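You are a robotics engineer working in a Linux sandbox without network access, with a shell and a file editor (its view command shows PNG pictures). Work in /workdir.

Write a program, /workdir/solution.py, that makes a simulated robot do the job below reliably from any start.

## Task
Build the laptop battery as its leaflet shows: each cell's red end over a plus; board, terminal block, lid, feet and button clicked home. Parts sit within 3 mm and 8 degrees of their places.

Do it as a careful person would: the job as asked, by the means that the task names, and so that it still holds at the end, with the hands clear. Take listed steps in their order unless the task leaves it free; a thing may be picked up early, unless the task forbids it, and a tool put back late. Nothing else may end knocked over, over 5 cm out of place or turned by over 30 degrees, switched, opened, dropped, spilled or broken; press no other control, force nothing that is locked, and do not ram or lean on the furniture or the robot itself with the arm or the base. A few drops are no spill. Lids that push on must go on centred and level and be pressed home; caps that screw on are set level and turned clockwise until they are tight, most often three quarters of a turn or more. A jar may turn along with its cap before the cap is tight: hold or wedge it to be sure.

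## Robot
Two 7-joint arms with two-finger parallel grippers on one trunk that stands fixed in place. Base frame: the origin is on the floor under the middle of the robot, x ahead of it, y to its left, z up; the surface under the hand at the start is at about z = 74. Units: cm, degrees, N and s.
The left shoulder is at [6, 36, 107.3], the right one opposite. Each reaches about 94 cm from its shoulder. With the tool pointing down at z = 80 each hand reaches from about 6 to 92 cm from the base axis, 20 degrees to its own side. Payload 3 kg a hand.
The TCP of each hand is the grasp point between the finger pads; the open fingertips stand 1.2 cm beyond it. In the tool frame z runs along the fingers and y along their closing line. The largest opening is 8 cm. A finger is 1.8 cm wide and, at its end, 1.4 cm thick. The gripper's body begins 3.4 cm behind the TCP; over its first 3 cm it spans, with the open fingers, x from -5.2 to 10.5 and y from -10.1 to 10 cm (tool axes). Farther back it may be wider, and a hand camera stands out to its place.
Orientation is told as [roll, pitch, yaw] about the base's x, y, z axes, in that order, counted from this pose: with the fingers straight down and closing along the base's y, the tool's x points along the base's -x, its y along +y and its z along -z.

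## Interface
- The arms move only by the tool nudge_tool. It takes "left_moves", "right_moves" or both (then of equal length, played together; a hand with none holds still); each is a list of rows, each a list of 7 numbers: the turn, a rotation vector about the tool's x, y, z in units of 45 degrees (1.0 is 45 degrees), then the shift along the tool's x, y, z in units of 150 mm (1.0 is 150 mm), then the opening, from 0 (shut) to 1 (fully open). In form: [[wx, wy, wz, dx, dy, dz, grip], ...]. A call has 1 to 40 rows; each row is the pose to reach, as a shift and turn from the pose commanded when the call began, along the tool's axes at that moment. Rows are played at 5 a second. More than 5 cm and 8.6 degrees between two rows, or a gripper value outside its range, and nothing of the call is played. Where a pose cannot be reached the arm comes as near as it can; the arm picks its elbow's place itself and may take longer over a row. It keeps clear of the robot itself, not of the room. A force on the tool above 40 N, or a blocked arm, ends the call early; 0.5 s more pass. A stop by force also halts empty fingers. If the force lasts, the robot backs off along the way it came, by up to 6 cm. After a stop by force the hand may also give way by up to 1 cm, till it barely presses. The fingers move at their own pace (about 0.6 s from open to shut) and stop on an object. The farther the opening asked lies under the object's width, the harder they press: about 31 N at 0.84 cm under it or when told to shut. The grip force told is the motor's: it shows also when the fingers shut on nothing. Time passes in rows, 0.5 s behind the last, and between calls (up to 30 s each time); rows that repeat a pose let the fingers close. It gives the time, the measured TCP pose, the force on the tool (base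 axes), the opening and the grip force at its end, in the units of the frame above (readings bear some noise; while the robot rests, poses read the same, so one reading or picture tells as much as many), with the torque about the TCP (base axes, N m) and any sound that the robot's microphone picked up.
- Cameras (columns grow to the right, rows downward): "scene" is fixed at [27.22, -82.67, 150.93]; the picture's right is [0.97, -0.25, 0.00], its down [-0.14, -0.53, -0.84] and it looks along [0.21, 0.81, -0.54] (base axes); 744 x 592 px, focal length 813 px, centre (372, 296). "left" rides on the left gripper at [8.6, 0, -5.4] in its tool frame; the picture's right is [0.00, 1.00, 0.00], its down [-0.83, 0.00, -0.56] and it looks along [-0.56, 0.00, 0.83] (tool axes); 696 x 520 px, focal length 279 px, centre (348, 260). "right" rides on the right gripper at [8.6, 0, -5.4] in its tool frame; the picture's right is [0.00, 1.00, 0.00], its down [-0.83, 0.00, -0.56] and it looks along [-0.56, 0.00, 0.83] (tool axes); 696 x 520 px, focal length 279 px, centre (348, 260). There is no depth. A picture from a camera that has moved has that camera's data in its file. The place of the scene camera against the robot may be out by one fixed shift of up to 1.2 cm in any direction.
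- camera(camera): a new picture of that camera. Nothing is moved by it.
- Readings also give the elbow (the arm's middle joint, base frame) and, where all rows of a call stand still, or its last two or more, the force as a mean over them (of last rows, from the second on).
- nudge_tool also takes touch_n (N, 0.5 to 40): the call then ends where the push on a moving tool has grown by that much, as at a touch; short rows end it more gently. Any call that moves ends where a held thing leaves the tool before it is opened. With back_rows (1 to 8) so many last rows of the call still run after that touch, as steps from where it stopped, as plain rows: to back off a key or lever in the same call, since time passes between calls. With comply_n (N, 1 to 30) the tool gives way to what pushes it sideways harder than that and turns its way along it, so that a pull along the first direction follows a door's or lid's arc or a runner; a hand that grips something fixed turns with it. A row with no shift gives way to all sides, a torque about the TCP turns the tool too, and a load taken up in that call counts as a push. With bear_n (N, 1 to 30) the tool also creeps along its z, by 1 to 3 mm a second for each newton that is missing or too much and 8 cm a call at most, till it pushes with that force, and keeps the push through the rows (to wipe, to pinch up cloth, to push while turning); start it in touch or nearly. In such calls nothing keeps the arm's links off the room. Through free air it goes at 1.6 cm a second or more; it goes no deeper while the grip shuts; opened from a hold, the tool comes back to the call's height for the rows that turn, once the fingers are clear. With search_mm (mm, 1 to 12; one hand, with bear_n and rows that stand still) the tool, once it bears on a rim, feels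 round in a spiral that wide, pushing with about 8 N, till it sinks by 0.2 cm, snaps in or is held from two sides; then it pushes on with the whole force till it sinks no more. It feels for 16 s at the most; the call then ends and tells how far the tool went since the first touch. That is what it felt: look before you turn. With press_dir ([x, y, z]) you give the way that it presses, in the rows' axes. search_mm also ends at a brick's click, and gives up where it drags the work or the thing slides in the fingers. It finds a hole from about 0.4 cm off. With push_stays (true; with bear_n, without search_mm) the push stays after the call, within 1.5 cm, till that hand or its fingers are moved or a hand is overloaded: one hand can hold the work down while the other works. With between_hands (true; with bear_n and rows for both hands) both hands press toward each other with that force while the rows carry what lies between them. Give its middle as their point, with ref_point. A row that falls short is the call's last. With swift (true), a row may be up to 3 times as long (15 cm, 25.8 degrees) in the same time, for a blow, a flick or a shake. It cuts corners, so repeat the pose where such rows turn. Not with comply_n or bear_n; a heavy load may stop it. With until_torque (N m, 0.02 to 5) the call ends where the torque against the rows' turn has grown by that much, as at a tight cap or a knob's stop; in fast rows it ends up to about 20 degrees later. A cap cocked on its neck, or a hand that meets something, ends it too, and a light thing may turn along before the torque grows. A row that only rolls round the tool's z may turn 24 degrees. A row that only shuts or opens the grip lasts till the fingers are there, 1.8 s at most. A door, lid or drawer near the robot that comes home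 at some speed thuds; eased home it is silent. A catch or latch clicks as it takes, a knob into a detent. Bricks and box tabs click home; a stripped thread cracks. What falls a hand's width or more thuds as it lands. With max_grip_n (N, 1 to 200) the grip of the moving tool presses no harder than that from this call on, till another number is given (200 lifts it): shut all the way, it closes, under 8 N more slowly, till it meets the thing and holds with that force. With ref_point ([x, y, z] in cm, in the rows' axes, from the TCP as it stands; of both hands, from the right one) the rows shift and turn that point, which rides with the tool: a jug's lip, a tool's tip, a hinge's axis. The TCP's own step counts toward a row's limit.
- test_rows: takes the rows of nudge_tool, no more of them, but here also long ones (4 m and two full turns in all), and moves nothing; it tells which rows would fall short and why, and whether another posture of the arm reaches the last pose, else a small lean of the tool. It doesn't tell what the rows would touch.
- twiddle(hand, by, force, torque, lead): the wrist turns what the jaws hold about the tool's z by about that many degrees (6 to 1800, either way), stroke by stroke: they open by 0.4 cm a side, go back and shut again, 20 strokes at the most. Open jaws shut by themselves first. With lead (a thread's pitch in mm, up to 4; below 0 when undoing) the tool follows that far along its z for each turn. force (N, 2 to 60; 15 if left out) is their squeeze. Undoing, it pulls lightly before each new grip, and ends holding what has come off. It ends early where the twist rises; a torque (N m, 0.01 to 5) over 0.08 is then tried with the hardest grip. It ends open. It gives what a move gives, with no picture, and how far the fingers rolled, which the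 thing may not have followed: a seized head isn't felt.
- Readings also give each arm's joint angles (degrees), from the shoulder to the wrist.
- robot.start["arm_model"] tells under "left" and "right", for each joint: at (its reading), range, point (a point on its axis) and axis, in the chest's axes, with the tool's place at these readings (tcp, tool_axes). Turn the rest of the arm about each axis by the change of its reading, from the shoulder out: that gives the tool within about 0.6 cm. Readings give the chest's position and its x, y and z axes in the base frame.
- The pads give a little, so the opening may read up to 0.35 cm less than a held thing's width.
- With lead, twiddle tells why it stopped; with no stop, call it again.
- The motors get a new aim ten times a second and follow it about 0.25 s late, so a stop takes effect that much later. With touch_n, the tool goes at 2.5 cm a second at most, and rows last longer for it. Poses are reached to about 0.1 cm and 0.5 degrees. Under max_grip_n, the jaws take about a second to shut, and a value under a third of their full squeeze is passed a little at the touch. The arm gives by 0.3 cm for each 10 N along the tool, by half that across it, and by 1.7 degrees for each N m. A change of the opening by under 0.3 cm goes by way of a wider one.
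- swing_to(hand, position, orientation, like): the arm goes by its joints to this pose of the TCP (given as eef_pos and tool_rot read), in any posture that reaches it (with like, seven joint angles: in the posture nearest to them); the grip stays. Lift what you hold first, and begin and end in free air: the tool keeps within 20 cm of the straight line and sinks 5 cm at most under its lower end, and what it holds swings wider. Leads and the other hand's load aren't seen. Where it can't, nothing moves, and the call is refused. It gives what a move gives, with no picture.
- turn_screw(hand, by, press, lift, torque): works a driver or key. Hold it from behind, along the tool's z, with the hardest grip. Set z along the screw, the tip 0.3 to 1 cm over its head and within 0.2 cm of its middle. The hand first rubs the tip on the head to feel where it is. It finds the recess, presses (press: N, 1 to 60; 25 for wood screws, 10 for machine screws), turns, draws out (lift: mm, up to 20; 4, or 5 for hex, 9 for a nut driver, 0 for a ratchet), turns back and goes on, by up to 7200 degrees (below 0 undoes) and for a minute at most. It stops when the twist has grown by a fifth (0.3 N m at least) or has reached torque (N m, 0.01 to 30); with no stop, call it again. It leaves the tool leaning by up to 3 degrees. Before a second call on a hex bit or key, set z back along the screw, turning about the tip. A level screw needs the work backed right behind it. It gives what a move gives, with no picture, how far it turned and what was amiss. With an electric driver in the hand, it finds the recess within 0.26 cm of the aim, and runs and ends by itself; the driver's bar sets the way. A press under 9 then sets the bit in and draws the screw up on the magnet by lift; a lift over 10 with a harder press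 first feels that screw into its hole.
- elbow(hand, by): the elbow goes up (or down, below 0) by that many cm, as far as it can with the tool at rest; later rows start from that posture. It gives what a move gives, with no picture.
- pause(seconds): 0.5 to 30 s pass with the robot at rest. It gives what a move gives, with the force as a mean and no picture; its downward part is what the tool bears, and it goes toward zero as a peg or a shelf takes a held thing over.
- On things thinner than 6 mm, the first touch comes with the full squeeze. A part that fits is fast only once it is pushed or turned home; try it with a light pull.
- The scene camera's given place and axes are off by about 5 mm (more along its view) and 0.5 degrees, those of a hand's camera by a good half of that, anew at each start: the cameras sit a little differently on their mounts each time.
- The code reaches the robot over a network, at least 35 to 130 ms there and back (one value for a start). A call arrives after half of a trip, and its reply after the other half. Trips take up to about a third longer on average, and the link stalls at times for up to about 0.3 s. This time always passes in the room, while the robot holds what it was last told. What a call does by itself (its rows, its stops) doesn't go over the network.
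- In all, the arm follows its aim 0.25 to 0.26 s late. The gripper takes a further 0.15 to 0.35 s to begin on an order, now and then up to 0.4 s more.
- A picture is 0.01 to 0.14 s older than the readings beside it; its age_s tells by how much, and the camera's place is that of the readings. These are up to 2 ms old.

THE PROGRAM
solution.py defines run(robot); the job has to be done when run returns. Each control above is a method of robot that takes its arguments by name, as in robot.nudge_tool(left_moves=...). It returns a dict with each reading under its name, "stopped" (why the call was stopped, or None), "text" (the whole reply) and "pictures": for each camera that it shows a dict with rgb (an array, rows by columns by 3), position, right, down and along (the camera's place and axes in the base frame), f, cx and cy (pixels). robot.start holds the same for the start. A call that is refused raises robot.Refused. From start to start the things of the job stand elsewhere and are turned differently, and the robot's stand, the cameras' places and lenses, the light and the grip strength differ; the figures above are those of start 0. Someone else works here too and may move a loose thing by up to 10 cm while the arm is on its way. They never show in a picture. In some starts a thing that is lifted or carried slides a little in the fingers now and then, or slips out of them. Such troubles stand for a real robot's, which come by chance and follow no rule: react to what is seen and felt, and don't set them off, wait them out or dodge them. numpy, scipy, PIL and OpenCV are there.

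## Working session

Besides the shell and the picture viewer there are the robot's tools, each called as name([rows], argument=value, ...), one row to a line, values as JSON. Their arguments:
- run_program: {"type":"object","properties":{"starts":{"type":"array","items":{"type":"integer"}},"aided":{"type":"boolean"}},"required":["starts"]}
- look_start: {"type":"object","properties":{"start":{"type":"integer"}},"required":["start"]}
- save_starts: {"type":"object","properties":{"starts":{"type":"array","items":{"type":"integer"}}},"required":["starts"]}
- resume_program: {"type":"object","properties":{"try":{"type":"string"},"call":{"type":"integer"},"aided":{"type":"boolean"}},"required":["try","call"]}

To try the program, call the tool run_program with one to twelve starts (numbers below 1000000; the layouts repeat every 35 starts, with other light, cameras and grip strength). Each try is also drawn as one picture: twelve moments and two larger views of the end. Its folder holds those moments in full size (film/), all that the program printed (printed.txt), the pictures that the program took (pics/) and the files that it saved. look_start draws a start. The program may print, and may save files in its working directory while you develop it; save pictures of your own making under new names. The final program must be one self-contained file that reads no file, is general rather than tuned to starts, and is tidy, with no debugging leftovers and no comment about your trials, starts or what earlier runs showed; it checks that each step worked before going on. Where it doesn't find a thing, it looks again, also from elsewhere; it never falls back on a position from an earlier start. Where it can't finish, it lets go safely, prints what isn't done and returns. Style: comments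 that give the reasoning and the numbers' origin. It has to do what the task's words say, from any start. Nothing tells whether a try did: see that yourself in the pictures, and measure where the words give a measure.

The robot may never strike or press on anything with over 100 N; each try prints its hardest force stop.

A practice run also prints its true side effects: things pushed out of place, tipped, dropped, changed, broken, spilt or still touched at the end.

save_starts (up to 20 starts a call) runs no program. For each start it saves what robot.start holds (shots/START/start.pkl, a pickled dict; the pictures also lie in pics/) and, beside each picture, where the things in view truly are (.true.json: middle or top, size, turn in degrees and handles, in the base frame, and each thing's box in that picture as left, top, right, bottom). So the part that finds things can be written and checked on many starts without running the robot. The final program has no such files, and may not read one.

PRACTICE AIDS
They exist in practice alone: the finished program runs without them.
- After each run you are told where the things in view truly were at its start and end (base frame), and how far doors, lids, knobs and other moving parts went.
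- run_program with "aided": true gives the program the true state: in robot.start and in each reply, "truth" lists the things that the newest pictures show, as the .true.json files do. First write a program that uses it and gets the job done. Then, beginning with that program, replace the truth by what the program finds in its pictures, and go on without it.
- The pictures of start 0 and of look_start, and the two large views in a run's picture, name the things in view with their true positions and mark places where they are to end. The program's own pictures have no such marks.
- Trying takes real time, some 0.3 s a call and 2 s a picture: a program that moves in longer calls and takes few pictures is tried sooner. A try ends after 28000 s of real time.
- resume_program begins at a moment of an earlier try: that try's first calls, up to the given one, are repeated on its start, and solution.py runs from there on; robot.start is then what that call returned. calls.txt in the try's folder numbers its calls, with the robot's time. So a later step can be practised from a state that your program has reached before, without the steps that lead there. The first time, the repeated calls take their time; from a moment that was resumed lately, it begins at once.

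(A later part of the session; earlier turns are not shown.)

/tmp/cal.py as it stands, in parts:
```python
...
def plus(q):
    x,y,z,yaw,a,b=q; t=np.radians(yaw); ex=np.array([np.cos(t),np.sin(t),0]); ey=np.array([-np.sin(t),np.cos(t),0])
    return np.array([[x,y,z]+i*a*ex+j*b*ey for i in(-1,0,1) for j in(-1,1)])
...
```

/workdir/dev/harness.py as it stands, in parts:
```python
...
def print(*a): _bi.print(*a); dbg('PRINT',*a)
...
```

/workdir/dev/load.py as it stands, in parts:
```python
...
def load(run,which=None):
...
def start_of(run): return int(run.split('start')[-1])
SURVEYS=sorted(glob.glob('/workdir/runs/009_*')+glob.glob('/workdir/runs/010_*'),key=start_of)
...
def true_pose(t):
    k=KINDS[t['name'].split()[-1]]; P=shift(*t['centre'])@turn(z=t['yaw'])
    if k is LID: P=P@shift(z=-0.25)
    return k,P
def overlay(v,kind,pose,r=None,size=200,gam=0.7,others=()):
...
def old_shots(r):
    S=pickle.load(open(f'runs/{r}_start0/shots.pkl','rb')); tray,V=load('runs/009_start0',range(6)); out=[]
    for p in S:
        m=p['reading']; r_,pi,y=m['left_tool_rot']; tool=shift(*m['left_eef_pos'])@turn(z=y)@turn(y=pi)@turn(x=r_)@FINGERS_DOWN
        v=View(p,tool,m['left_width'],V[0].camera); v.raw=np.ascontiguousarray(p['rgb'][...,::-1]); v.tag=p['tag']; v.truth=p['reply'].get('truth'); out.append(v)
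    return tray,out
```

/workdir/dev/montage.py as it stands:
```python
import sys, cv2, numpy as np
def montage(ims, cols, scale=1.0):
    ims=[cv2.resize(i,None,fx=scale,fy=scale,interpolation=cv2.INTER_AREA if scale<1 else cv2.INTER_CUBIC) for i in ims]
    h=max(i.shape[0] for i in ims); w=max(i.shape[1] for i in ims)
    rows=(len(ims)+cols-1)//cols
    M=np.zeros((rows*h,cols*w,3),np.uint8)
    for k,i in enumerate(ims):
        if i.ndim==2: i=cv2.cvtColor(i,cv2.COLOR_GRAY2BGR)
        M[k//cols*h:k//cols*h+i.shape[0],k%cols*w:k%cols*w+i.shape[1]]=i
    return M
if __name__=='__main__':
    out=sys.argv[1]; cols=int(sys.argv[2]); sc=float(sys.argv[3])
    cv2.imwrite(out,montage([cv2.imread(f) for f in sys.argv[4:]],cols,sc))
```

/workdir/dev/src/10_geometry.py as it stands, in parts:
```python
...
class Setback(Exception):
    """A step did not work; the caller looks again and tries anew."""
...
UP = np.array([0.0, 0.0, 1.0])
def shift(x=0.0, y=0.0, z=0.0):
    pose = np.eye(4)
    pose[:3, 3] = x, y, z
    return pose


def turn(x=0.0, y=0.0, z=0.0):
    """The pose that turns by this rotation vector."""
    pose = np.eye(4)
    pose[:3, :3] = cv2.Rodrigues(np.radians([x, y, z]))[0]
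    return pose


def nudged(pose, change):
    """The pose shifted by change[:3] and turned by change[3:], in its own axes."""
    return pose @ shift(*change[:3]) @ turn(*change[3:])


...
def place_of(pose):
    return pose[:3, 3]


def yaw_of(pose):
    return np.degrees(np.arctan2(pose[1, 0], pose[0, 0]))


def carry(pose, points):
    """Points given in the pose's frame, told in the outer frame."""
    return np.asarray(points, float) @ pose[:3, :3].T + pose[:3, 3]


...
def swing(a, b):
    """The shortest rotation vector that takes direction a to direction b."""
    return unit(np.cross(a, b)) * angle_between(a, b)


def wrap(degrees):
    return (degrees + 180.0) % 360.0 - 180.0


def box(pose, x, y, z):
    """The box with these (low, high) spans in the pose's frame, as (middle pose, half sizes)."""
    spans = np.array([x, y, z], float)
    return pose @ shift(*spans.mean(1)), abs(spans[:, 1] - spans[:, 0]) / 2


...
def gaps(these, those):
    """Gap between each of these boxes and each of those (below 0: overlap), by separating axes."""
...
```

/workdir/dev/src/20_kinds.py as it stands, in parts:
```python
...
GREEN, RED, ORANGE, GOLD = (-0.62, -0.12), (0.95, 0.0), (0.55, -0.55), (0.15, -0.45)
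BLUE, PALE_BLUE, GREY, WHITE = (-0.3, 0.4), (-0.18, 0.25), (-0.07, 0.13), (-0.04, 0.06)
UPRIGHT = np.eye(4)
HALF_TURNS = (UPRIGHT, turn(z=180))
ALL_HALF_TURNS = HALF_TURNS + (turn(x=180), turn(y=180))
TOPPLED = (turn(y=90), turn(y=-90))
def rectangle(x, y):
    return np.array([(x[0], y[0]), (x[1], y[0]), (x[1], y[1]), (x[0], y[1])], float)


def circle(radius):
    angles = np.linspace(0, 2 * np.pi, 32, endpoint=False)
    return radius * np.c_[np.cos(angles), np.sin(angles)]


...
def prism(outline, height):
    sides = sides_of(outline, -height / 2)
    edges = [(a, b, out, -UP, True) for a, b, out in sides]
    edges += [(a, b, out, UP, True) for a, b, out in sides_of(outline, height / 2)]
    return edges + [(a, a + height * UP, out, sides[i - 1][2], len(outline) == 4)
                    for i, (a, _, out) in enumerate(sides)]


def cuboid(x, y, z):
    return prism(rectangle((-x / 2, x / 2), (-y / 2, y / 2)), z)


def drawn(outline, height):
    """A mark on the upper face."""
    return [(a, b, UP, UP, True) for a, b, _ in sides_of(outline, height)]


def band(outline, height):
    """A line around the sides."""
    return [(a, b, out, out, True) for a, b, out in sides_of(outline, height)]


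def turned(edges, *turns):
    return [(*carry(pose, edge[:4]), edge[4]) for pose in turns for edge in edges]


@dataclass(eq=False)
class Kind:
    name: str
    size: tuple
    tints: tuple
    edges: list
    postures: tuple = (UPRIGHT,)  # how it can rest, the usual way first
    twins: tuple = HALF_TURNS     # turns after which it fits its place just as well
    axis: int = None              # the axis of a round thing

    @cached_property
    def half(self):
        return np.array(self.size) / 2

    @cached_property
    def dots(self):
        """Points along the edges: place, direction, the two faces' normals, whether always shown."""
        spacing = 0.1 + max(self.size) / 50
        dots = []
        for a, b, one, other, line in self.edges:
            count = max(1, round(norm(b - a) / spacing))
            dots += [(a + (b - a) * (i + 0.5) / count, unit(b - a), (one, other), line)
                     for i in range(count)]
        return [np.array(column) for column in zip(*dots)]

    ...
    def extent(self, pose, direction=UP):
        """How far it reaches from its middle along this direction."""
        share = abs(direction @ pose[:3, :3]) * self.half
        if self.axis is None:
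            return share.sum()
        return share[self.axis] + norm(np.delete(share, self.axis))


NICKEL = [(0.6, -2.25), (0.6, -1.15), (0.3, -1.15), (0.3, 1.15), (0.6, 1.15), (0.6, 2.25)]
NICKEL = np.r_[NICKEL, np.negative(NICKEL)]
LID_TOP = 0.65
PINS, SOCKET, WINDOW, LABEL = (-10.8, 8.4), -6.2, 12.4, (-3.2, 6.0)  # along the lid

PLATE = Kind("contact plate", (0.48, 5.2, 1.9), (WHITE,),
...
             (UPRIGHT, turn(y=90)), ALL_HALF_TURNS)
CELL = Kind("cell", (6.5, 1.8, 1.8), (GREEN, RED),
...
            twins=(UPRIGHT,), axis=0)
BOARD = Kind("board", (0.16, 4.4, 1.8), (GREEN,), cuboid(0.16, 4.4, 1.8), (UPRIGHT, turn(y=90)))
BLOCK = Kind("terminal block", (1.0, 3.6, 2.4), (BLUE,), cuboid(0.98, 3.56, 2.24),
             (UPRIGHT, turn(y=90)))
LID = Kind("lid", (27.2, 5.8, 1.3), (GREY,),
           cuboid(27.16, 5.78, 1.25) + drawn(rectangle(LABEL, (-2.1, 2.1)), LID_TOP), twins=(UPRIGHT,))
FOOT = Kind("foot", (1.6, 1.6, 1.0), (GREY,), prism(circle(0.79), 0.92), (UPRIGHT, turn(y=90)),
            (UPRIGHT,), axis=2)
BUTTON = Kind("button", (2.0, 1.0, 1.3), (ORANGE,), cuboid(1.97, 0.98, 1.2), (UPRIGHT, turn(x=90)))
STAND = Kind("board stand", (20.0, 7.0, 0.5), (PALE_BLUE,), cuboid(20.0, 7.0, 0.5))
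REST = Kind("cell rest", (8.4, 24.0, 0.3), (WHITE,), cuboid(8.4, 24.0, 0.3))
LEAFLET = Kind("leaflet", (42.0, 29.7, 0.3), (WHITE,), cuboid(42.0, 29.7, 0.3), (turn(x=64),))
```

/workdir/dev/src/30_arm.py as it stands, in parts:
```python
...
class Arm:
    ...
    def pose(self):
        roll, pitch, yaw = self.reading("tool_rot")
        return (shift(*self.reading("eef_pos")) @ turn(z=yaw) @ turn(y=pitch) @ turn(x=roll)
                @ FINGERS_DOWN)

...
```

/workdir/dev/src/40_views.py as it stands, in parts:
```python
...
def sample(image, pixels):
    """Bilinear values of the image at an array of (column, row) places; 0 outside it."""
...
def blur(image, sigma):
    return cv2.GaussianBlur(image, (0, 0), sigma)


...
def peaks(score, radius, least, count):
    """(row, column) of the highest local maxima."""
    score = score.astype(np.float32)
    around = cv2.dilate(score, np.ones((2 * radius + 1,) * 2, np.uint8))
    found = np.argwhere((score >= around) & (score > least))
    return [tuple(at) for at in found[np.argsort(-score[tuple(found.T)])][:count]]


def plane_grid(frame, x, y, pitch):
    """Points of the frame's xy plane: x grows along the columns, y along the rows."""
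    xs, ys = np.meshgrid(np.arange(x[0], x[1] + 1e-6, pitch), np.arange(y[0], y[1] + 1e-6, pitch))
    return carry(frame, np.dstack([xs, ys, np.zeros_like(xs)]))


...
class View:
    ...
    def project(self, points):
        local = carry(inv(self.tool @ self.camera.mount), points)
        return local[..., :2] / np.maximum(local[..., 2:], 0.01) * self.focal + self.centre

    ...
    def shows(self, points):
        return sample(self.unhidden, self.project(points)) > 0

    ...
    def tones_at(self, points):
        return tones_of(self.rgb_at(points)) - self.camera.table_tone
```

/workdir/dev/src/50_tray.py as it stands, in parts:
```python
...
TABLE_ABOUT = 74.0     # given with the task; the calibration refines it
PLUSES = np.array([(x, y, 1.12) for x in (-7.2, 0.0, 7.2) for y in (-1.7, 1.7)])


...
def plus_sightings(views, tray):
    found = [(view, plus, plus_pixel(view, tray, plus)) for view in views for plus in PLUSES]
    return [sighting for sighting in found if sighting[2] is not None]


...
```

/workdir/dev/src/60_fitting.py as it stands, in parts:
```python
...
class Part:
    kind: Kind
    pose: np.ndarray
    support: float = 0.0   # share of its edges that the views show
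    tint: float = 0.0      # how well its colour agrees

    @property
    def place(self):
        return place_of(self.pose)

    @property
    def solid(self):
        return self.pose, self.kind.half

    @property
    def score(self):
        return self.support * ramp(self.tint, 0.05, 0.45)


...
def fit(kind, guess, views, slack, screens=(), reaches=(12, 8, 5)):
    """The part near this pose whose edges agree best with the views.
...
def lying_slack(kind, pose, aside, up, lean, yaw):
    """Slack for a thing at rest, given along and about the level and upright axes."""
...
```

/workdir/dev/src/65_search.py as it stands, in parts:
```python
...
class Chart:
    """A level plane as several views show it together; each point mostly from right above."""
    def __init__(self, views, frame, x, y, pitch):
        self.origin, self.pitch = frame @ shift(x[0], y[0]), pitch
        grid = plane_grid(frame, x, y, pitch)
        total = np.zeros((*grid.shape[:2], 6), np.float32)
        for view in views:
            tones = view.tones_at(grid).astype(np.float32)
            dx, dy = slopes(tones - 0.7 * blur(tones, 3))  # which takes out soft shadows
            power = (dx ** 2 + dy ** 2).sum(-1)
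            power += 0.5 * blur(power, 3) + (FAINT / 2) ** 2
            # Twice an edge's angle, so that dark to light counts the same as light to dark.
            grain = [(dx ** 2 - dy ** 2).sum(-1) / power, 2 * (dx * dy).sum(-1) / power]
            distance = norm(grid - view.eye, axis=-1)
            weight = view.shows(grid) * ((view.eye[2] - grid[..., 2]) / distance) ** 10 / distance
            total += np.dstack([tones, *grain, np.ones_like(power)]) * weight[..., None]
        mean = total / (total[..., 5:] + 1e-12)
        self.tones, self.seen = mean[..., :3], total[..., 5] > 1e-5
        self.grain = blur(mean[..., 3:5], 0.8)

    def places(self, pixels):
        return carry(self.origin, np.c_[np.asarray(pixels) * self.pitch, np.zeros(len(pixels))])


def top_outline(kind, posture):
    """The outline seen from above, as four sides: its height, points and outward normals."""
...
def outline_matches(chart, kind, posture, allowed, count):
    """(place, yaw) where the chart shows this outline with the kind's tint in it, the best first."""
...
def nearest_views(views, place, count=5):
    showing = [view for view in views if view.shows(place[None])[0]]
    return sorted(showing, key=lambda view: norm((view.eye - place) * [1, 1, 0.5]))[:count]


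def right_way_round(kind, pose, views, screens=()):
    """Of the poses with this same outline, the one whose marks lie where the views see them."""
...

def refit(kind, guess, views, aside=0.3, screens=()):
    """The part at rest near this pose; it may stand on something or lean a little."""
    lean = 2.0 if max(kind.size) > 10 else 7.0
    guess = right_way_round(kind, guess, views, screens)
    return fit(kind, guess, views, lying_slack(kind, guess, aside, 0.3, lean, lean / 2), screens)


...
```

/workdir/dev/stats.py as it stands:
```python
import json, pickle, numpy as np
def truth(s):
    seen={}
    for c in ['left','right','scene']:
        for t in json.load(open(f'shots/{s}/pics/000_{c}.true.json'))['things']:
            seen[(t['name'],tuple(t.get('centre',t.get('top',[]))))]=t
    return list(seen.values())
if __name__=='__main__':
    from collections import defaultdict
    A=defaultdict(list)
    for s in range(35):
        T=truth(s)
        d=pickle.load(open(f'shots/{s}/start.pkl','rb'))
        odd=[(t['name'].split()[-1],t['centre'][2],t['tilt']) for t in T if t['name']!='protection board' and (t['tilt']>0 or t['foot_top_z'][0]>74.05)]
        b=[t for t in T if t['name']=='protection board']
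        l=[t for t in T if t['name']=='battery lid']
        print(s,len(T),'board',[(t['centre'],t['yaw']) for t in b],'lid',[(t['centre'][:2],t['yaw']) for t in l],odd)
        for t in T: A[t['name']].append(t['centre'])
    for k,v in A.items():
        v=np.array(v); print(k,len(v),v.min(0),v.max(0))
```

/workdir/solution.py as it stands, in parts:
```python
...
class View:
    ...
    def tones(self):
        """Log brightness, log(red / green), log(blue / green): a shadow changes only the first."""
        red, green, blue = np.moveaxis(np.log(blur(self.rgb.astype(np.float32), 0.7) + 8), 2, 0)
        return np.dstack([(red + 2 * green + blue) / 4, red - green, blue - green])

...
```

View /workdir/out/a.png

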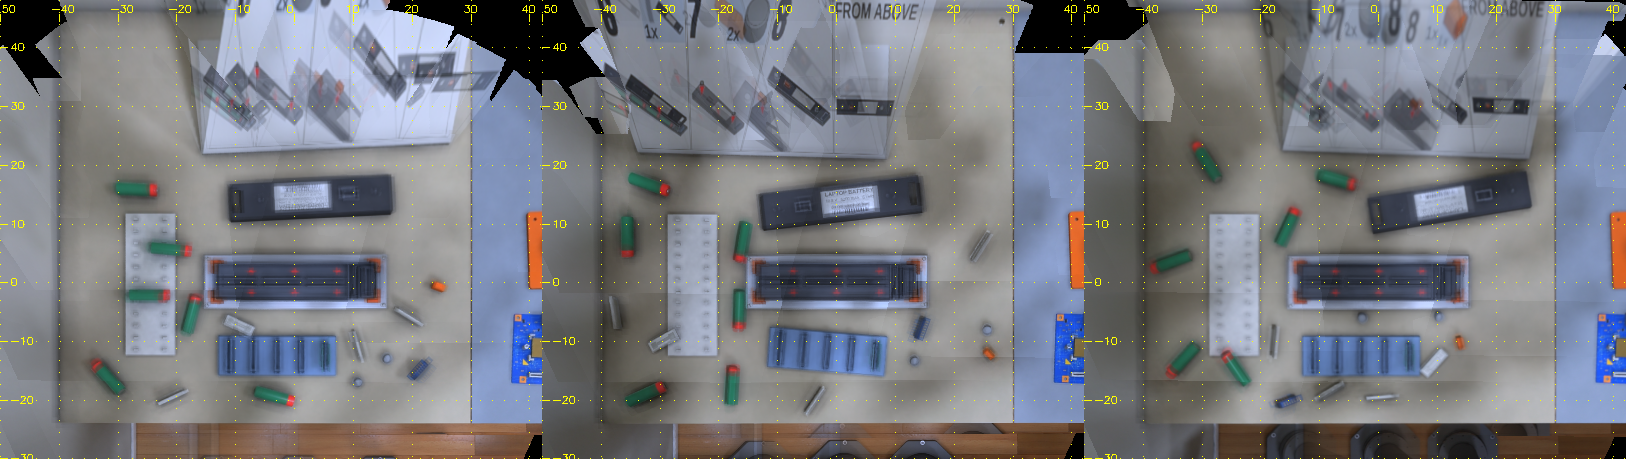

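View /workdir/out/b.png

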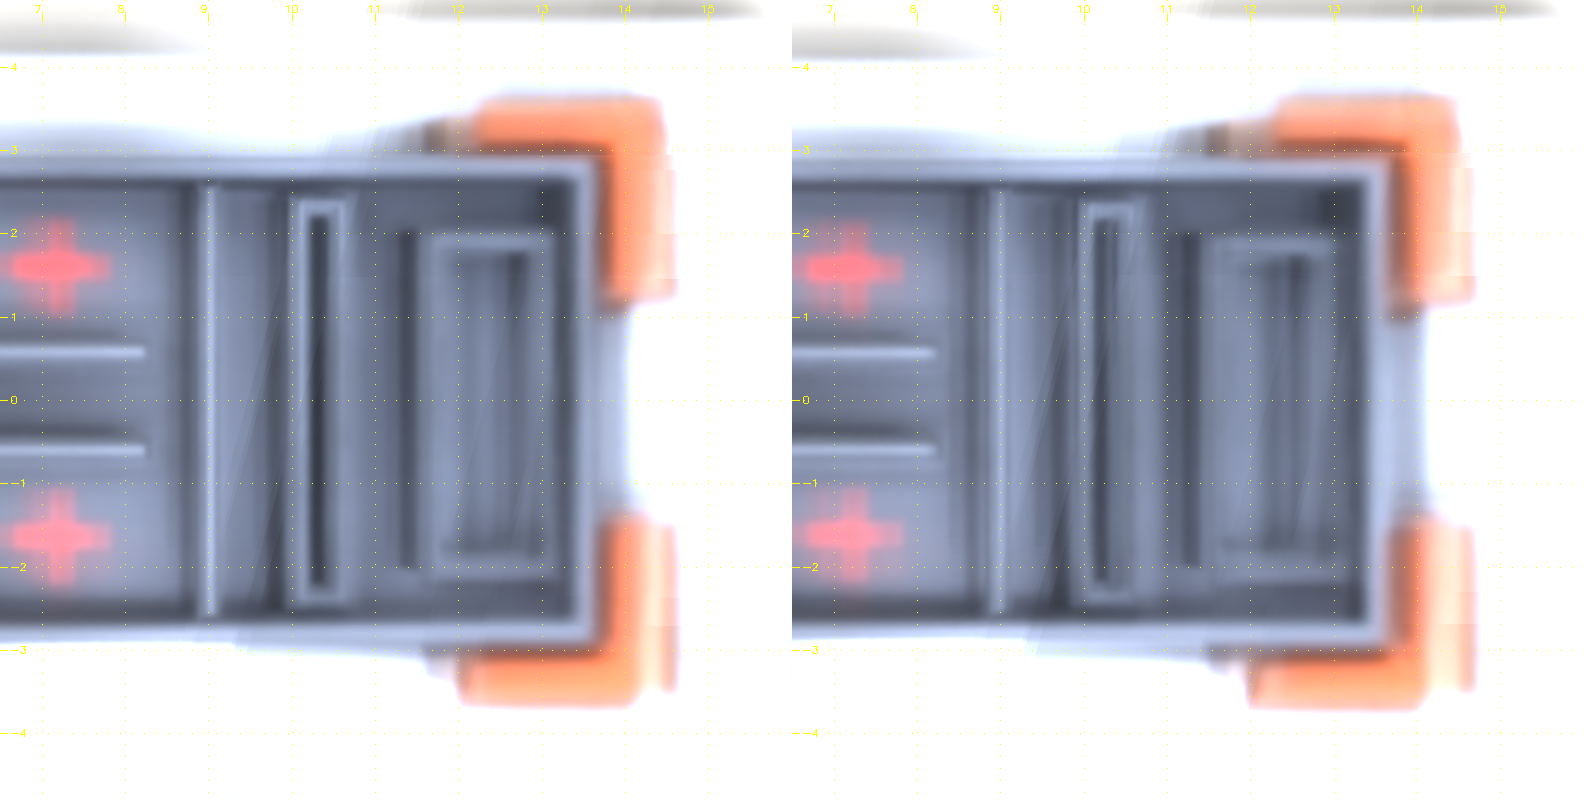

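```bash
cd /workdir && cat > dev/t_sec.py <<'E'
exec(open('dev/load.py').read())
tray0,S=old_shots('005')
sets=[(tray0,v) for v in S if v.tag in('endA','endB','cal')]
for run in SURVEYS[:6]:
    t,V=load(run,range(6)); sets+=[(t,v) for v in V[1:]]
def section(sets,axis,span,others,zs,pitch=0.01):
    xs=np.arange(*span,pitch); acc=0; n=0
    for fr,v in sets:
        P=np.zeros((len(zs),len(xs),len(others),3)); P[...,axis]=xs[:,None]; P[...,1-axis]=others; P[...,2]=zs[:,None,None]
        P=carry(fr,P); d=norm(v.eye-P.mean((0,1,2)))
        if not v.shows(P).all() or d>20: continue
        L=np.exp(v.tones_at(P)[...,0]).mean(2); g=np.gradient(blur(L,1.5),axis=1); g/=np.sqrt((g**2).mean())
        acc=acc+g/d; n+=1/d
    acc=acc/n
    pk=peaks(abs(acc),7,0.9,12); print(sorted((round(float(xs[c]),3),round(float(zs[r]),2),round(float(acc[r,c]),1)) for r,c in pk))
zs=np.arange(1.0,2.3,.01)
if __name__=='__main__':
    for span in ((8.4,9.6),(9.7,11.1),(11.3,12.3),(12.6,14)): section(sets,0,span,np.linspace(-1,1,9),zs)
    print('ribs')
    for span in ((7.8,8.7),(0.7,2.2),(-6.5,-5),(-13.9,-12.3)): section(sets,0,span,np.array([-.62,-.6,-.58,.58,.6,.62]),zs)
    print('v')
    for span in ((2.2,3.3),(-3.3,-2.2),(-1,1)): section(sets,1,span,np.linspace(2,6,9),zs)
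    section(sets,1,(1.5,2.5),np.linspace(12.1,12.8,9),zs); section(sets,1,(-2.5,-1.5),np.linspace(12.1,12.8,9),zs)
    print('lid')
    L=[v for v in S if v.tag.startswith('lid')]; k,P=[true_pose(t) for t in truth(0) if 'lid' in t['name']][0]
    p=fit(LID,P,L,lying_slack(LID,P,.2,.1,1,1)); print(p.place,p.support); ls=[(p.pose,v) for v in L]; zs=np.arange(.3,1.3,.01)
    for span in ((-8,-6.8),(-5.6,-4.4),(11.4,12.3),(12.6,14),(-14,-13),(-3.6,-2.9),(5.7,6.5)): section(ls,0,span,np.linspace(-.4,.4,9),zs)
    section(ls,1,(-1.2,1.2),np.linspace(-7,-5.4,9),zs)
    section(ls,1,(1.4,2.4),np.linspace(12,12.8,9),zs)
    for x in PINS: section(ls,0,(x-.7,x+.7),np.linspace(-.08,.08,5),zs); section(ls,1,(-.7,.7),x+np.linspace(-.08,.08,5),zs)
E
python dev/t_sec.py
```

```text
[(8.86, 1.16, -1.2), (8.9, 1.65, 1.9), (9.06, 1.82, -1.8), (9.19, 1.22, 1.2)]
[(9.91, 1.25, -1.0), (9.99, 1.1, -1.3), (10.03, 1.59, 1.7), (10.18, 1.81, -2.3), (10.21, 2.22, 1.1), (10.26, 1.68, -2.2), (10.47, 1.66, 1.8), (10.56, 1.79, 1.0), (10.77, 1.26, 1.1)]
[(11.38, 2.11, 1.3), (11.64, 1.13, -2.1), (11.64, 1.58, 2.4), (11.76, 1.66, 1.1), (11.93, 1.02, 1.1), (11.96, 1.19, 1.3), (11.97, 2.29, -1.0), (12.24, 1.98, -1.1)]
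[(12.96, 1.18, -1.2), (12.98, 1.61, 1.9), (13.15, 2.29, 1.9), (13.17, 1.73, -1.8), (13.37, 1.92, 2.1), (13.64, 1.92, 1.8), (13.95, 1.43, 1.7)]
ribs
[(8.23, 1.81, -2.5), (8.23, 2.2, -1.2)]
[(1.04, 1.81, -1.4), (1.07, 1.61, -1.5), (1.65, 1.21, -1.3), (1.7, 1.7, 1.8), (1.75, 1.59, 1.7), (1.77, 1.83, 1.9)]
[(-6.11, 1.06, 1.2), (-6.1, 1.66, -2.3), (-6.06, 1.18, 1.2), (-5.5, 1.7, 1.7), (-5.42, 1.83, 1.8)]
[(-13.79, 1.5, -1.2), (-13.74, 1.34, -1.0), (-13.62, 1.03, -1.1), (-13.57, 1.82, -1.2), (-13.56, 1.5, -1.5), (-13.36, 2.11, -1.7), (-13.29, 1.92, -2.4), (-13.27, 2.29, -1.7), (-12.64, 1.81, 2.4)]
v
[(2.54, 1.76, -0.9), (2.59, 2.26, 2.2), (2.65, 1.15, -1.0), (2.66, 1.93, 2.3), (2.92, 1.91, 2.1), (3.07, 1.19, 1.7)]
[(-3.02, 1.38, -2.3), (-2.94, 1.74, -2.1), (-2.89, 1.0, -1.4), (-2.87, 2.1, -2.4), (-2.73, 1.62, -1.4), (-2.67, 1.95, -1.4)]
[(-0.66, 1.55, 1.5), (-0.56, 1.0, -1.7), (-0.53, 1.86, -2.4), (0.5, 2.29, 1.3), (0.53, 1.54, 1.5), (0.65, 1.84, -2.0)]
[(1.82, 1.76, 2.5), (2.01, 1.71, -2.3)]
[(-2.43, 1.58, 1.0), (-2.38, 1.9, 0.9), (-2.31, 2.18, 1.1), (-2.07, 1.05, 1.1), (-2.03, 1.39, 1.3), (-1.86, 1.42, -1.8)]
lid
[76.68212921 17.39223743 74.64693841] 0.7762436668688433
[(-7.51, 0.87, 2.7), (-7.5, 0.43, 1.1), (-7.24, 0.86, -2.5)]
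[(-5.16, 0.91, 2.5), (-5.1, 0.6, 1.1), (-4.96, 1.21, -0.9), (-4.89, 0.89, -2.6)]
[(11.83, 0.3, -1.0), (11.86, 0.57, -1.4), (11.96, 1.25, -0.9), (12.11, 0.3, -1.6), (12.14, 0.73, -1.3), (12.15, 0.96, -1.4), (12.26, 0.46, -0.9)]
[(12.97, 0.44, 1.5), (12.97, 0.62, 1.5), (12.98, 1.24, 1.3), (13.27, 1.29, 1.8), (13.56, 1.29, 1.6), (13.6, 0.57, 3.3)]
[(-13.73, 0.3, -2.2), (-13.68, 1.13, -1.1), (-13.6, 0.56, -2.8), (-13.32, 1.18, -1.8)]
[(-3.52, 0.3, 0.9), (-3.45, 1.29, 1.1), (-3.43, 0.41, 0.9), (-3.21, 0.64, 3.0), (-3.0, 0.87, 1.0)]
[(5.75, 0.88, -1.0), (6.02, 0.63, -3.2), (6.13, 1.29, -1.2), (6.23, 0.44, -0.9)]
[(-0.82, 0.93, 2.5), (-0.54, 0.89, -2.6), (0.54, 0.93, 2.5), (0.82, 0.91, -2.4)]
[(1.88, 0.59, 2.9), (2.34, 1.29, 1.9)]
[(-10.89, 1.17, 3.4), (-10.72, 1.17, -3.8), (-10.65, 0.66, -1.4)]
[(-0.28, 1.06, 1.2), (-0.27, 0.84, 1.2), (-0.08, 1.2, 2.4), (0.11, 1.17, -4.2)]
[(8.17, 0.9, 2.2), (8.32, 1.19, 3.1), (8.5, 1.18, -4.0), (8.65, 0.46, -0.9)]
[(-0.27, 0.77, 1.6), (0.12, 1.15, -3.9)]
```

```bash
cd /workdir && cat > dev/t_cal.py <<'E'
exec(open('dev/load.py').read())
out=[]
for run in SURVEYS:
    tray,V=load(run); cam=V[0].camera; given=cam.mount; S=plus_sightings(V,tray)
    def f(x):
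        fr=nudged(tray,np.r_[x[:3],0,0,x[3]]); cam.mount=nudged(given,x[4:10])
        return np.ravel([v.project(carry(fr,p*[1+x[10]/7.2,1+x[11]/1.7,1]))-px for v,p,px in S])
    r=least_squares(f,np.zeros(12),loss='soft_l1',f_scale=.3); out.append(np.r_[r.x,tray[2,3]+r.x[2],np.median(abs(r.fun))])
np.set_printoptions(precision=3,suppress=True,linewidth=170); print(np.mean(out,0),np.std(out,0),sep='\n')
E
python dev/t_cal.py
```

```text
[ 0.    -0.    -0.004 -0.008  0.014 -0.007  0.    -0.016 -0.048 -0.012  0.002  0.001 73.984  0.122]
[0.003 0.001 0.006 0.092 0.017 0.018 0.007 0.053 0.066 0.084 0.003 0.002 0.028 0.025]
```

```bash
cd /workdir
python - <<'E'
p='/workdir/dev/src/20_kinds.py'
s=open(p).read()
s=s[:s.index('@dataclass(eq=False)\nclass Kind')]+'''@dataclass(eq=False)
class Kind:
    name: str
    size: tuple
    tints: tuple
    edges: list                   # a little inside the size, as the corners are rounded
    postures: tuple = (UPRIGHT,)  # how it can rest, the usual way first
    twins: tuple = HALF_TURNS     # turns after which it fits its place just as well
    axis: int = None              # the axis of a round thing
    pinch: tuple = (1,)           # along which of its axes the fingers have room at its place
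    bite: float = 0.0             # how far below its top the fingertips can reach there

'''+s[s.index('    @cached_property\n    def half'):s.index('NICKEL = [')]+'''NICKEL = [(0.6, -2.25), (0.6, -1.15), (0.3, -1.15), (0.3, 1.15), (0.6, 1.15), (0.6, 2.25)]
NICKEL = np.r_[NICKEL, np.negative(NICKEL)]
LID_TOP = 0.63
TRAY_RIM = 1.93        # the tray's frame lies on the table, under the middle pair of pluses
PLUSES = np.array([(x, y, 1.12) for x in (-7.2, 0.0, 7.2) for y in (-1.7, 1.7)])
PLUS = np.concatenate([carry(turn(z=yaw), [(0.6, -0.17, 0), (0.6, 0.17, 0), (0.17, 0.17, 0)])
                       for yaw in (0, 90, 180, 270)])

PLATE = Kind("contact plate", (0.48, 5.2, 1.86), (WHITE,),
             cuboid(0.44, 5.17, 1.8) + turned(drawn(NICKEL, 0.24), *TOPPLED),
             (UPRIGHT, turn(y=90)), ALL_HALF_TURNS, pinch=(0, 1), bite=0.85)
CELL = Kind("cell", (6.5, 1.8, 1.8), (GREEN, RED),
            turned(prism(circle(0.89), 6.38) + band(circle(0.89), 2.13), turn(y=90)),
            twins=(UPRIGHT,), axis=0, bite=1.3)
BOARD = Kind("board", (0.4, 4.4, 1.8), (GREEN,), cuboid(0.16, 4.38, 1.78),
             (UPRIGHT, turn(y=90)), bite=0.75)
BLOCK = Kind("terminal block", (1.0, 3.6, 2.35), (BLUE,), cuboid(0.98, 3.56, 2.24),
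             (UPRIGHT, turn(y=90), turn(x=90)), bite=1.1)
LID = Kind("lid", (27.2, 5.8, 1.26), (GREY,),
           cuboid(27.16, 5.78, 1.22) + drawn(rectangle((-3.22, 6.02), (-2.12, 2.12)), LID_TOP)
           + drawn(rectangle((-7.51, -4.89), (-0.82, 0.82)), 0.91)   # the button's socket
           + drawn(rectangle((-7.24, -5.16), (-0.54, 0.54)), 0.89)
           + drawn(rectangle((11.84, 12.97), (-1.88, 1.88)), 0.6),   # the window
           twins=(UPRIGHT,), bite=1.0)
FOOT = Kind("foot", (1.6, 1.6, 0.95), (GREY,), prism(circle(0.79), 0.92),
            (UPRIGHT, turn(y=90)), tuple(turn(z=yaw) for yaw in range(0, 360, 45)),
            axis=2, pinch=(0, 1), bite=0.65)
BUTTON = Kind("button", (2.0, 1.0, 1.26), (ORANGE,), cuboid(1.97, 0.98, 1.2),
              (UPRIGHT, turn(x=90), turn(y=90)), pinch=(1, 0), bite=0.7)
TRAY = Kind("tray", (27.2, 5.8, 2 * TRAY_RIM), (GREY,),
            drawn(rectangle((-13.56, 13.64), (-2.9, 2.9)), TRAY_RIM - 0.03)
            + drawn(rectangle((-13.29, 13.37), (-2.66, 2.66)), TRAY_RIM)
            + drawn(rectangle((11.66, 13.2), (-2.03, 2.03)), 1.68)   # the block's socket
            + [edge for plus in PLUSES for edge in drawn((PLUS + plus)[:, :2], plus[2])])
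STAND = Kind("board stand", (20.0, 7.0, 0.5), (PALE_BLUE,), cuboid(19.9, 6.9, 0.5))
REST = Kind("cell rest", (8.4, 24.0, 0.4), (WHITE,), cuboid(8.4, 24.0, 0.4))
LEAFLET = Kind("leaflet", (42.0, 29.7, 0.3), (WHITE,), cuboid(42.0, 29.7, 0.3), (turn(x=60),))


@dataclass(eq=False)
class Seat:
    """Where a part belongs, in the frame of what it is built into."""
    kind: Kind
    host: Kind
    place: tuple
    entry: float           # how high above its place it first meets its neighbours
    click: bool = False


# The leaflet's steps. A cell's frame has x towards its red end, and so towards its plus.
SEATS = [*(Seat(PLATE, TRAY, (x, 0, 2.03), 0.85) for x in (-12.97, -5.78, 1.4, 8.58)),
         *(Seat(CELL, TRAY, (x, y, 2.0), 1.9) for x in (-9.4, -2.2, 5.0) for y in (1.67, -1.67)),
         Seat(BOARD, TRAY, (10.36, 0, 2.0), 0.75, click=True),
         Seat(BLOCK, TRAY, (12.44, 0, 2.28), 0.75, click=True),
         Seat(LID, TRAY, (0.04, 0, 2.63), 1.5, click=True),
         *(Seat(FOOT, LID, (x, 0, LID_TOP + 0.48), 0.6, click=True) for x in (-10.8, 8.4)),
         Seat(BUTTON, LID, (-6.2, 0, LID_TOP + 0.63), 0.35, click=True)]


'''
s=s.replace("spacing = 0.1 + max(self.size) / 50","spacing = 0.14 + max(self.size) / 120")
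open(p,'w').write(s)

p='/workdir/dev/src/50_tray.py'
s=open(p).read()
s=s.replace("PLUSES = np.array([(x, y, 1.12) for x in (-7.2, 0.0, 7.2) for y in (-1.7, 1.7)])\n","")
open(p,'w').write(s)

p='/workdir/dev/src/65_search.py'
s=open(p).read()
s=s[:s.index('def refit')]+'''class Sweep:
    """Some views of one area of the table, which is given by its spans in the frame."""

    def __init__(self, views, frame, x, y):
        self.views, self.frame, self.spans = views, frame, (x, y)
        self.charts = {}

    def chart(self, height, pitch):
        key = round(height * 2) / 2, pitch
        if key not in self.charts:
            self.charts[key] = Chart(self.views, self.frame @ shift(z=key[0]), *self.spans, pitch)
        return self.charts[key]

    def guesses(self, kind, posture, floor, allowed, count):
        """Rough poses at which such a thing may rest on a floor this high above the table."""
        pitch = 0.25 if max(kind.size) > 10 else 0.1
        chart = self.chart(floor + top_outline(kind, posture)[0], pitch)
        height = self.frame[2, 3] + floor + kind.extent(posture)
        return [shift(*place[:2], height) @ turn(z=yaw_of(self.frame) + yaw) @ posture
                for place, yaw in outline_matches(chart, kind, posture, allowed, count)]


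'''
s=s.replace('''        self.origin, self.pitch = frame @ shift(x[0], y[0]), pitch
        grid = plane_grid(frame, x, y, pitch)
''','''        self.origin, self.pitch = frame @ shift(x[0], y[0]), pitch
        grid = plane_grid(frame, x, y, pitch)
        self.xs = x[0] + pitch * np.arange(grid.shape[1])
        self.ys = y[0] + pitch * np.arange(grid.shape[0])
''')
open(p,'w').write(s)
E
cat > dev/src/70_bench.py <<'E'
# ---------------------------------------------------------------------------
# The bench: what stands where
# ---------------------------------------------------------------------------

SURE = 0.47            # true things score 0.5 and more, look-alikes up to 0.43
LIKELY = 0.33          # enough to go and look from close by


def first_line(places, strength, start):
    """Middle of the first long straight line beyond start, counted from the jig outward."""
    beyond = (places / start > 1) & (strength > 0.25)
    if not beyond.any():
        raise Setback("an edge of the table is not in view")
    close = beyond & (abs(places) < abs(places[beyond]).min() + 2.5)
    return np.average(places[close], weights=strength[close])


def table_edges(chart):
    """The table's left (at the wall), right and near edge; the jig is screwed on square to them."""
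    across = np.percentile(chart.grain[abs(chart.ys) < 20, :, 0], 30, axis=0)
    along = np.percentile(-chart.grain[:, abs(chart.xs) < 24, 0], 30, axis=1)
    return (first_line(chart.xs, across, -17), first_line(chart.xs, across, 17),
            first_line(chart.ys, along, -6))


def find_leaflet(chart, frame, views):
    """The leaflet, by its foot line: white behind it, and table before it and beside its ends."""
    whiteness = blur(np.clip(chart.tones[..., 2], 0, 0.08), 1.5)
    inside = np.c_[np.linspace(-1, 1, 15) * (LEAFLET.half[0] - 1), np.full(15, 0.7)]
    outside = np.r_[inside[1:-1] * [1, -1], inside[[0, -1]] * [1.1, 1]]
    feet = plane_grid(inv(chart.origin) @ frame, (-25, 25), (8, 30), 0.4)[..., :2].reshape(-1, 1, 2)

    def contrast(yaw):
        white, table = (sample(whiteness, (feet + points @ turn(z=yaw)[:2, :2].T) / chart.pitch)
                        for points in (inside, outside))
        return (white - table).mean(1)

    yaw = max(range(-25, 26), key=lambda yaw: contrast(yaw).max())
    foot = chart.origin @ shift(*feet[contrast(yaw).argmax(), 0], 0.5) @ turn(z=yaw)
    guess = foot @ LEAFLET.postures[0] @ shift(y=LEAFLET.half[1])
    leaflet = fit(LEAFLET, guess, views, lying_slack(LEAFLET, guess, 0.6, 0.1, 0.7, 1.0))
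    if leaflet.support < SURE:
        raise Setback("the leaflet is not in view")
    return leaflet


def within(places, solids, margin=0.0):
    """Which places lie, seen from above, inside one of these level boxes."""
    inside = np.zeros(len(places), bool)
    for middle, half in solids:
        level = np.c_[places[:, :2], np.full(len(places), middle[2, 3])]
        inside |= (abs(carry(inv(middle), level)) < half + margin).all(1)
    return inside


class Bench:
    def __init__(self, views, tray):
        self.frame = tray
        self.hosts = {TRAY: tray}  # the tray has some play in its jig; the lid joins it later
        chart = Chart(views, tray, (-55, 45), (-35, 34), 0.25)
        self.left, self.right, self.near = table_edges(chart)
        leaflet = find_leaflet(chart, tray, views).pose
        x, y, z = LEAFLET.half
        foot = shift(*carry(leaflet, (0, -y, 0))) @ turn(z=yaw_of(leaflet))
        self.under_leaflet = box(foot, (-x, x), (0, 30), (-1, 1))
        self.tall = [box(tray, (self.left - 20, self.left), (-90, 90), (-50, 120)),
                     box(leaflet, (-x, x), (-y, y), (-12, z))]
        self.table = box(tray, (self.left, 90), (self.near, 90), (-4, 0))
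        self.jig = box(tray, (-15.6, 15.6), (-4.6, 4.6), (0, 0.8))
        self.shell = box(tray, (-13.6, 13.7), (-2.9, 2.9), (0, TRAY_RIM))
        clamps = [box(tray, (side * 12.1, side * 14.5), (-3.7, 3.7), (0, 1.7)) for side in (-1, 1)]
        next_kit = box(tray, (self.right + 6, 90), (self.near, 90), (0, 3))
        self.fixtures = [self.jig, self.shell, *clamps, next_kit]
        self.trivets = []          # low things that parts may stand on
        self.slots = []            # poses in which the stand holds a board
        self.slot_walls = []
        self.loose, self.built = [], {}

    def seat_pose(self, seat):
        return self.hosts[seat.host] @ shift(*seat.place)

    def height(self, place):
        return place[2] - self.frame[2, 3]

    def things(self, but=()):
        """Boxes of all that stands on the table."""
        parts = [*self.loose, *self.built.values()]
        return self.fixtures + [part.solid for part in parts if part not in but]

    def screens(self, but=None):
        """What can hide a part that sits in the tray or in the stand."""
        return [self.shell, *self.slot_walls,
                *((part.pose, 0.9 * part.kind.half) for part in self.built.values() if part is not but)]

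    def sweep(self, views, around=None, radius=0.0):
        x, y = (self.left, self.right + 8), (self.near - 1, 32)
        if around is not None:
            u, v, _ = carry(inv(self.frame), around)
            x, y = (u - radius, u + radius), (v - radius, v + radius)
        return Sweep(views, self.frame, x, y)

    def on_table(self, places):
        u, v, _ = carry(inv(self.frame), places).T
        return ((self.left + 0.7 < u) & (u < self.right + 6) & (v > self.near)
                & ~within(places, [self.under_leaflet, self.jig]))

    def find_fixtures(self, sweep):
        """The cell rest with its pegs, and the stand with its five slots."""
        for kind, top in ((REST, 0.65), (STAND, 0.5)):
            found = [fit(kind, guess, sweep.views, lying_slack(kind, guess, 0.3, 0, 0, 1))
                     for guess in sweep.guesses(kind, UPRIGHT, 0.0, self.on_table, 4)]
            best = max(found, key=lambda part: part.score, default=None)
            if best is None or best.score < LIKELY:
                continue
            (x, y, z), base = kind.half, best.pose @ shift(z=-kind.half[2])
            self.trivets.append(box(base, (-x, x), (-y, y), (0, top)))
            if kind is STAND:
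                middles = [base @ shift(along) for along in (-8, -4, 0, 4, 8)]
                self.slots = [middle @ shift(z=top + BOARD.half[2]) for middle in middles]
                self.slot_walls = [box(middle, (-0.5, 0.5), (-2.8, 2.8), (0, 1.2)) for middle in middles]
        self.fixtures += self.trivets + self.slot_walls

    def refit(self, kind, guess, views):
        """The part at rest near this pose. On the bare table its height and lean are known."""
        screens = self.screens()
        guess = right_way_round(kind, guess, views, screens)
        lean = 2.0 if kind is LID else 7.0
        part = fit(kind, guess, views, lying_slack(kind, guess, 0.3, 0.3, lean, lean / 2), screens)
        level = levelled(part.pose)
        level[2, 3] = self.frame[2, 3] + kind.extent(level)
        if gaps([(level, kind.half)], self.fixtures).min() > -0.1:
            flat = fit(kind, level, views, lying_slack(kind, level, 0.2, 0.02, 0.1, lean / 3), screens)
            if flat.support > part.support - 0.07:
                return flat
        return part

    def candidates(self, kind, sweep, count, fallen):
        """Fitted parts of this kind, the likeliest first; `fallen` also tries unusual rests."""
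        floors = [(0.0, self.on_table), (0.5, lambda places: within(places, self.trivets, 2.0))]
        if fallen:
            floors += [(height, lambda places: within(places, [self.jig], 1.0))
                       for height in (0.8, 1.4, 2.0, 2.6, 3.2)]
        guesses = list(self.slots) if kind is BOARD else []
        for posture in kind.postures if fallen or kind is PLATE else kind.postures[:1]:
            for floor, allowed in floors:
                guesses += sweep.guesses(kind, posture, floor, allowed, 4 + 3 * count)
        found = []
        for guess in guesses:
            views = nearest_views(sweep.views, place_of(guess))
            if views:
                found.append(self.refit(kind, guess, views))
        return sorted(found, key=lambda part: -part.score)

    def take_stock(self, kind, sweep, fallen=False, least=LIKELY):
        """Add parts of this kind that are not accounted for yet; return those added."""
        known = [*self.loose, *self.built.values()]
        missing = sum(seat.kind is kind for seat in SEATS) - sum(part.kind is kind for part in known)
        added = []
        for part in self.candidates(kind, sweep, missing, fallen) if missing > 0 else ():
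            taken = [self.table, *(other.solid for other in known + added)]
            if len(added) < missing and part.score > least and gaps([part.kernel], taken).min() > 0:
                added.append(part)
        self.loose += added
        return added


E
python - <<'E'
p='/workdir/dev/src/10_geometry.py'
s=open(p).read()
s=s.replace('''def wrap(''','''def top_up(pose):
    """The same frame with its axes renamed, so that z is the one that points up most."""
    quarter_turns = (turn(), turn(x=90), turn(x=-90), turn(y=90), turn(y=-90), turn(y=180))
    return max((pose @ quarter for quarter in quarter_turns), key=lambda frame: frame[2, 2])


def levelled(pose):
    """The nearest pose that has an axis exactly upright."""
    place = place_of(pose)
    return shift(*place) @ turn(*swing(top_up(pose)[:3, 2], UP)) @ shift(*-place) @ pose


def wrap(''')
open(p,'w').write(s)
p='/workdir/dev/src/60_fitting.py'
s=open(p).read()
s=s.replace('''    @property
    def score''','''    @property
    def kernel(self):
        """A box that no other thing can share."""
        return self.pose, 0.3 * self.kind.half

    @property
    def score''')
open(p,'w').write(s)
E
cat > dev/t_guess.py <<'E'
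exec(open('dev/load.py').read())
ims=[]
for run in SURVEYS[int(sys.argv[1])::2]:
    tray,V=load(run); s=start_of(run); T=[(*true_pose(t),t) for t in truth(s)]
    line='%2d'%s; t0=time.time()
    try: B=Bench(V[:7],tray)
    except Setback as e: print(s,e); B=Bench(V,tray)
    line+=' %.1f %.1f %.1f'%(B.left,B.right,B.near)
    S=B.sweep(V); B.find_fixtures(S); line+=' fx%d'%len(B.trivets)
    for k in (LID,CELL,BLOCK,BUTTON,BOARD,FOOT,PLATE):
        mine=[(P,t) for kk,P,t in T if kk is k]
        G=B.take_stock(k,S)
        line+=' |'+k.name.split()[-1]
        for P,t in mine:
            hit=[i for i,g in enumerate(G) if norm(g.place-place_of(P))<0.25]
            line+=' %.2f'%(G[hit[0]].score) if hit else ' MISS'
            if not hit and G:
                g=min(G,key=lambda g:norm(g.place-place_of(P))); print(s,t,carry(inv(tray),place_of(P)).round(1),g.place.round(2),g.score)
                ims+=[overlay(v,k,g.pose,others=[P]) for v in nearest_views(V,g.place,4)]
    print(line.replace(' 0.',' .'),round(time.time()-t0),flush=True)
if ims: cv2.imwrite('out/%s.png'%'ab'[int(sys.argv[1])],montage(ims[:40],8))
E
export OMP_NUM_THREADS=1 OPENBLAS_NUM_THREADS=1; python dev/t_guess.py 0 > out/0.txt 2>&1 & python dev/t_guess.py 1 > out/1.txt 2>&1; wait; cat out/0.txt out/1.txt
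```

```text
 0 -40.5 30.1 -24.0 fx2 |lid .82 |cell .74 .70 .74 .73 .73 .70 |block .60 |button .68 |board .77 |foot .77 .66 |plate .62 .62 .57 .60 32
2 an edge of the table is not in view
2 {'name': 'contact plate', 'centre': [47.4, -2.5, 74.9], 'size': [0.5, 5.2, 1.9], 'yaw': -66.0, 'tilt': 0, 'foot_top_z': [74.0, 75.9], 'box': [515, 327, 531, 367]} [ 18.1 -11.3   0.9] [47.52 -2.8  74.94] 0.6017650839606198
 2 -40.1 30.1 -24.3 fx2 |lid .80 |cell .72 .63 .66 .67 .71 .72 |block .60 |button .62 |board .69 |foot .65 .69 |plate .53 .51 .58 MISS 33
5 an edge of the table is not in view
 5 -40.3 30.0 -24.4 fx2 |lid .82 |cell .75 .75 .78 .78 .75 .80 |block .73 |button .73 |board .82 |foot .77 .79 |plate .64 .66 .70 .68 33
 9 -40.5 30.0 -24.0 fx2 |lid .74 |cell .74 .70 .72 .63 .64 .69 |block .47 |button .62 |board .66 |foot .73 .61 |plate .57 .51 .55 .55 32
12 -40.6 30.0 -23.9 fx2 |lid .83 |cell .67 .77 .71 .71 .70 .67 |block .63 |button .68 |board .79 |foot .69 .75 |plate .56 .62 .61 .65 33
21 -40.4 30.1 -24.1 fx2 |lid .84 |cell .72 .78 .79 .75 .73 .75 |block .70 |button .72 |board .81 |foot .72 .73 |plate .61 .63 .65 .66 34
31 {'name': 'contact plate', 'centre': [50.0, 47.1, 74.9], 'size': [0.5, 5.2, 1.9], 'yaw': 155.0, 'tilt': 0, 'foot_top_z': [74.0, 75.9], 'box': [268, 276, 277, 301]} [-21.6 -18.7   0.9] [49.78 47.22 74.92] 0.5803380620190322
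31 -40.4 30.1 -23.9 fx2 |lid .84 |cell .77 .75 .71 .75 .73 .74 |block .75 |button .73 |board .77 |foot .73 .71 |plate MISS .54 .62 .60 33
1 an edge of the table is not in view
1 {'name': 'contact plate', 'centre': [61.6, 36.9, 75.5], 'size': [0.5, 5.2, 1.9], 'yaw': 105.0, 'tilt': 4, 'foot_top_z': [74.4, 76.7], 'box': [319, 261, 353, 284]} [-21.3   2.9   1.5] [69.96 38.85 75.31] 0.352570167262327
 1 -40.3 30.1 -24.4 fx2 |lid .80 |cell .73 .74 .74 .76 .73 .75 |block .69 |button .70 |board .78 |foot .72 .75 |plate .65 .61 .69 MISS 33
 3 -40.4 30.1 -24.3 fx2 |lid .82 |cell .70 .79 .74 .78 .74 .75 |block .66 |button .65 |board .71 |foot .74 .71 |plate .65 .65 .73 .60 33
8 an edge of the table is not in view
8 {'name': 'battery cell', 'centre': [68.5, 44.4, 74.9], 'size': [6.5, 1.8, 1.8], 'yaw': 32.0, 'tilt': 0, 'foot_top_z': [74.0, 75.8], 'box': [383, 213, 404, 245]} [-28.9  19.8   0.9] [67.49 43.77 74.91] 0.4527680734236179
8 {'name': 'contact plate', 'centre': [29.0, 15.1, 74.9], 'size': [0.5, 5.2, 1.9], 'yaw': -175.0, 'tilt': 0, 'foot_top_z': [74.0, 75.9], 'box': [297, 462, 328, 496]} [  0.5 -19.7   0.9] [28.97 15.4  75.55] 0.6178279982275118
 8 -40.1 30.0 -24.0 fx2 |lid .73 |cell MISS .63 .68 .55 .66 .71 |block .56 |button .62 |board .64 |foot .55 .56 |plate .50 .57 .53 MISS 33
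10 -40.4 30.0 -23.9 fx2 |lid .84 |cell .75 .71 .75 .74 .74 .69 |block .74 |button .65 |board .71 |foot .67 .71 |plate .54 .56 .71 .56 32
17 an edge of the table is not in view
17 -40.4 30.0 -24.1 fx2 |lid .80 |cell .68 .71 .72 .71 .73 .70 |block .59 |button .61 |board .78 |foot .71 .69 |plate .62 .61 .63 .59 34
25 -40.3 30.1 -24.1 fx2 |lid .82 |cell .76 .75 .77 .77 .77 .75 |block .71 |button .65 |board .78 |foot .68 .70 |plate .69 .63 .65 .63 32
```

```bash
cd /workdir && python -c "
import cv2,numpy as np
a=cv2.imread('out/a.png');b=cv2.imread('out/b.png');cv2.imwrite('out/c.png',np.vstack([a,b]))"
```

```text
(no output)
```

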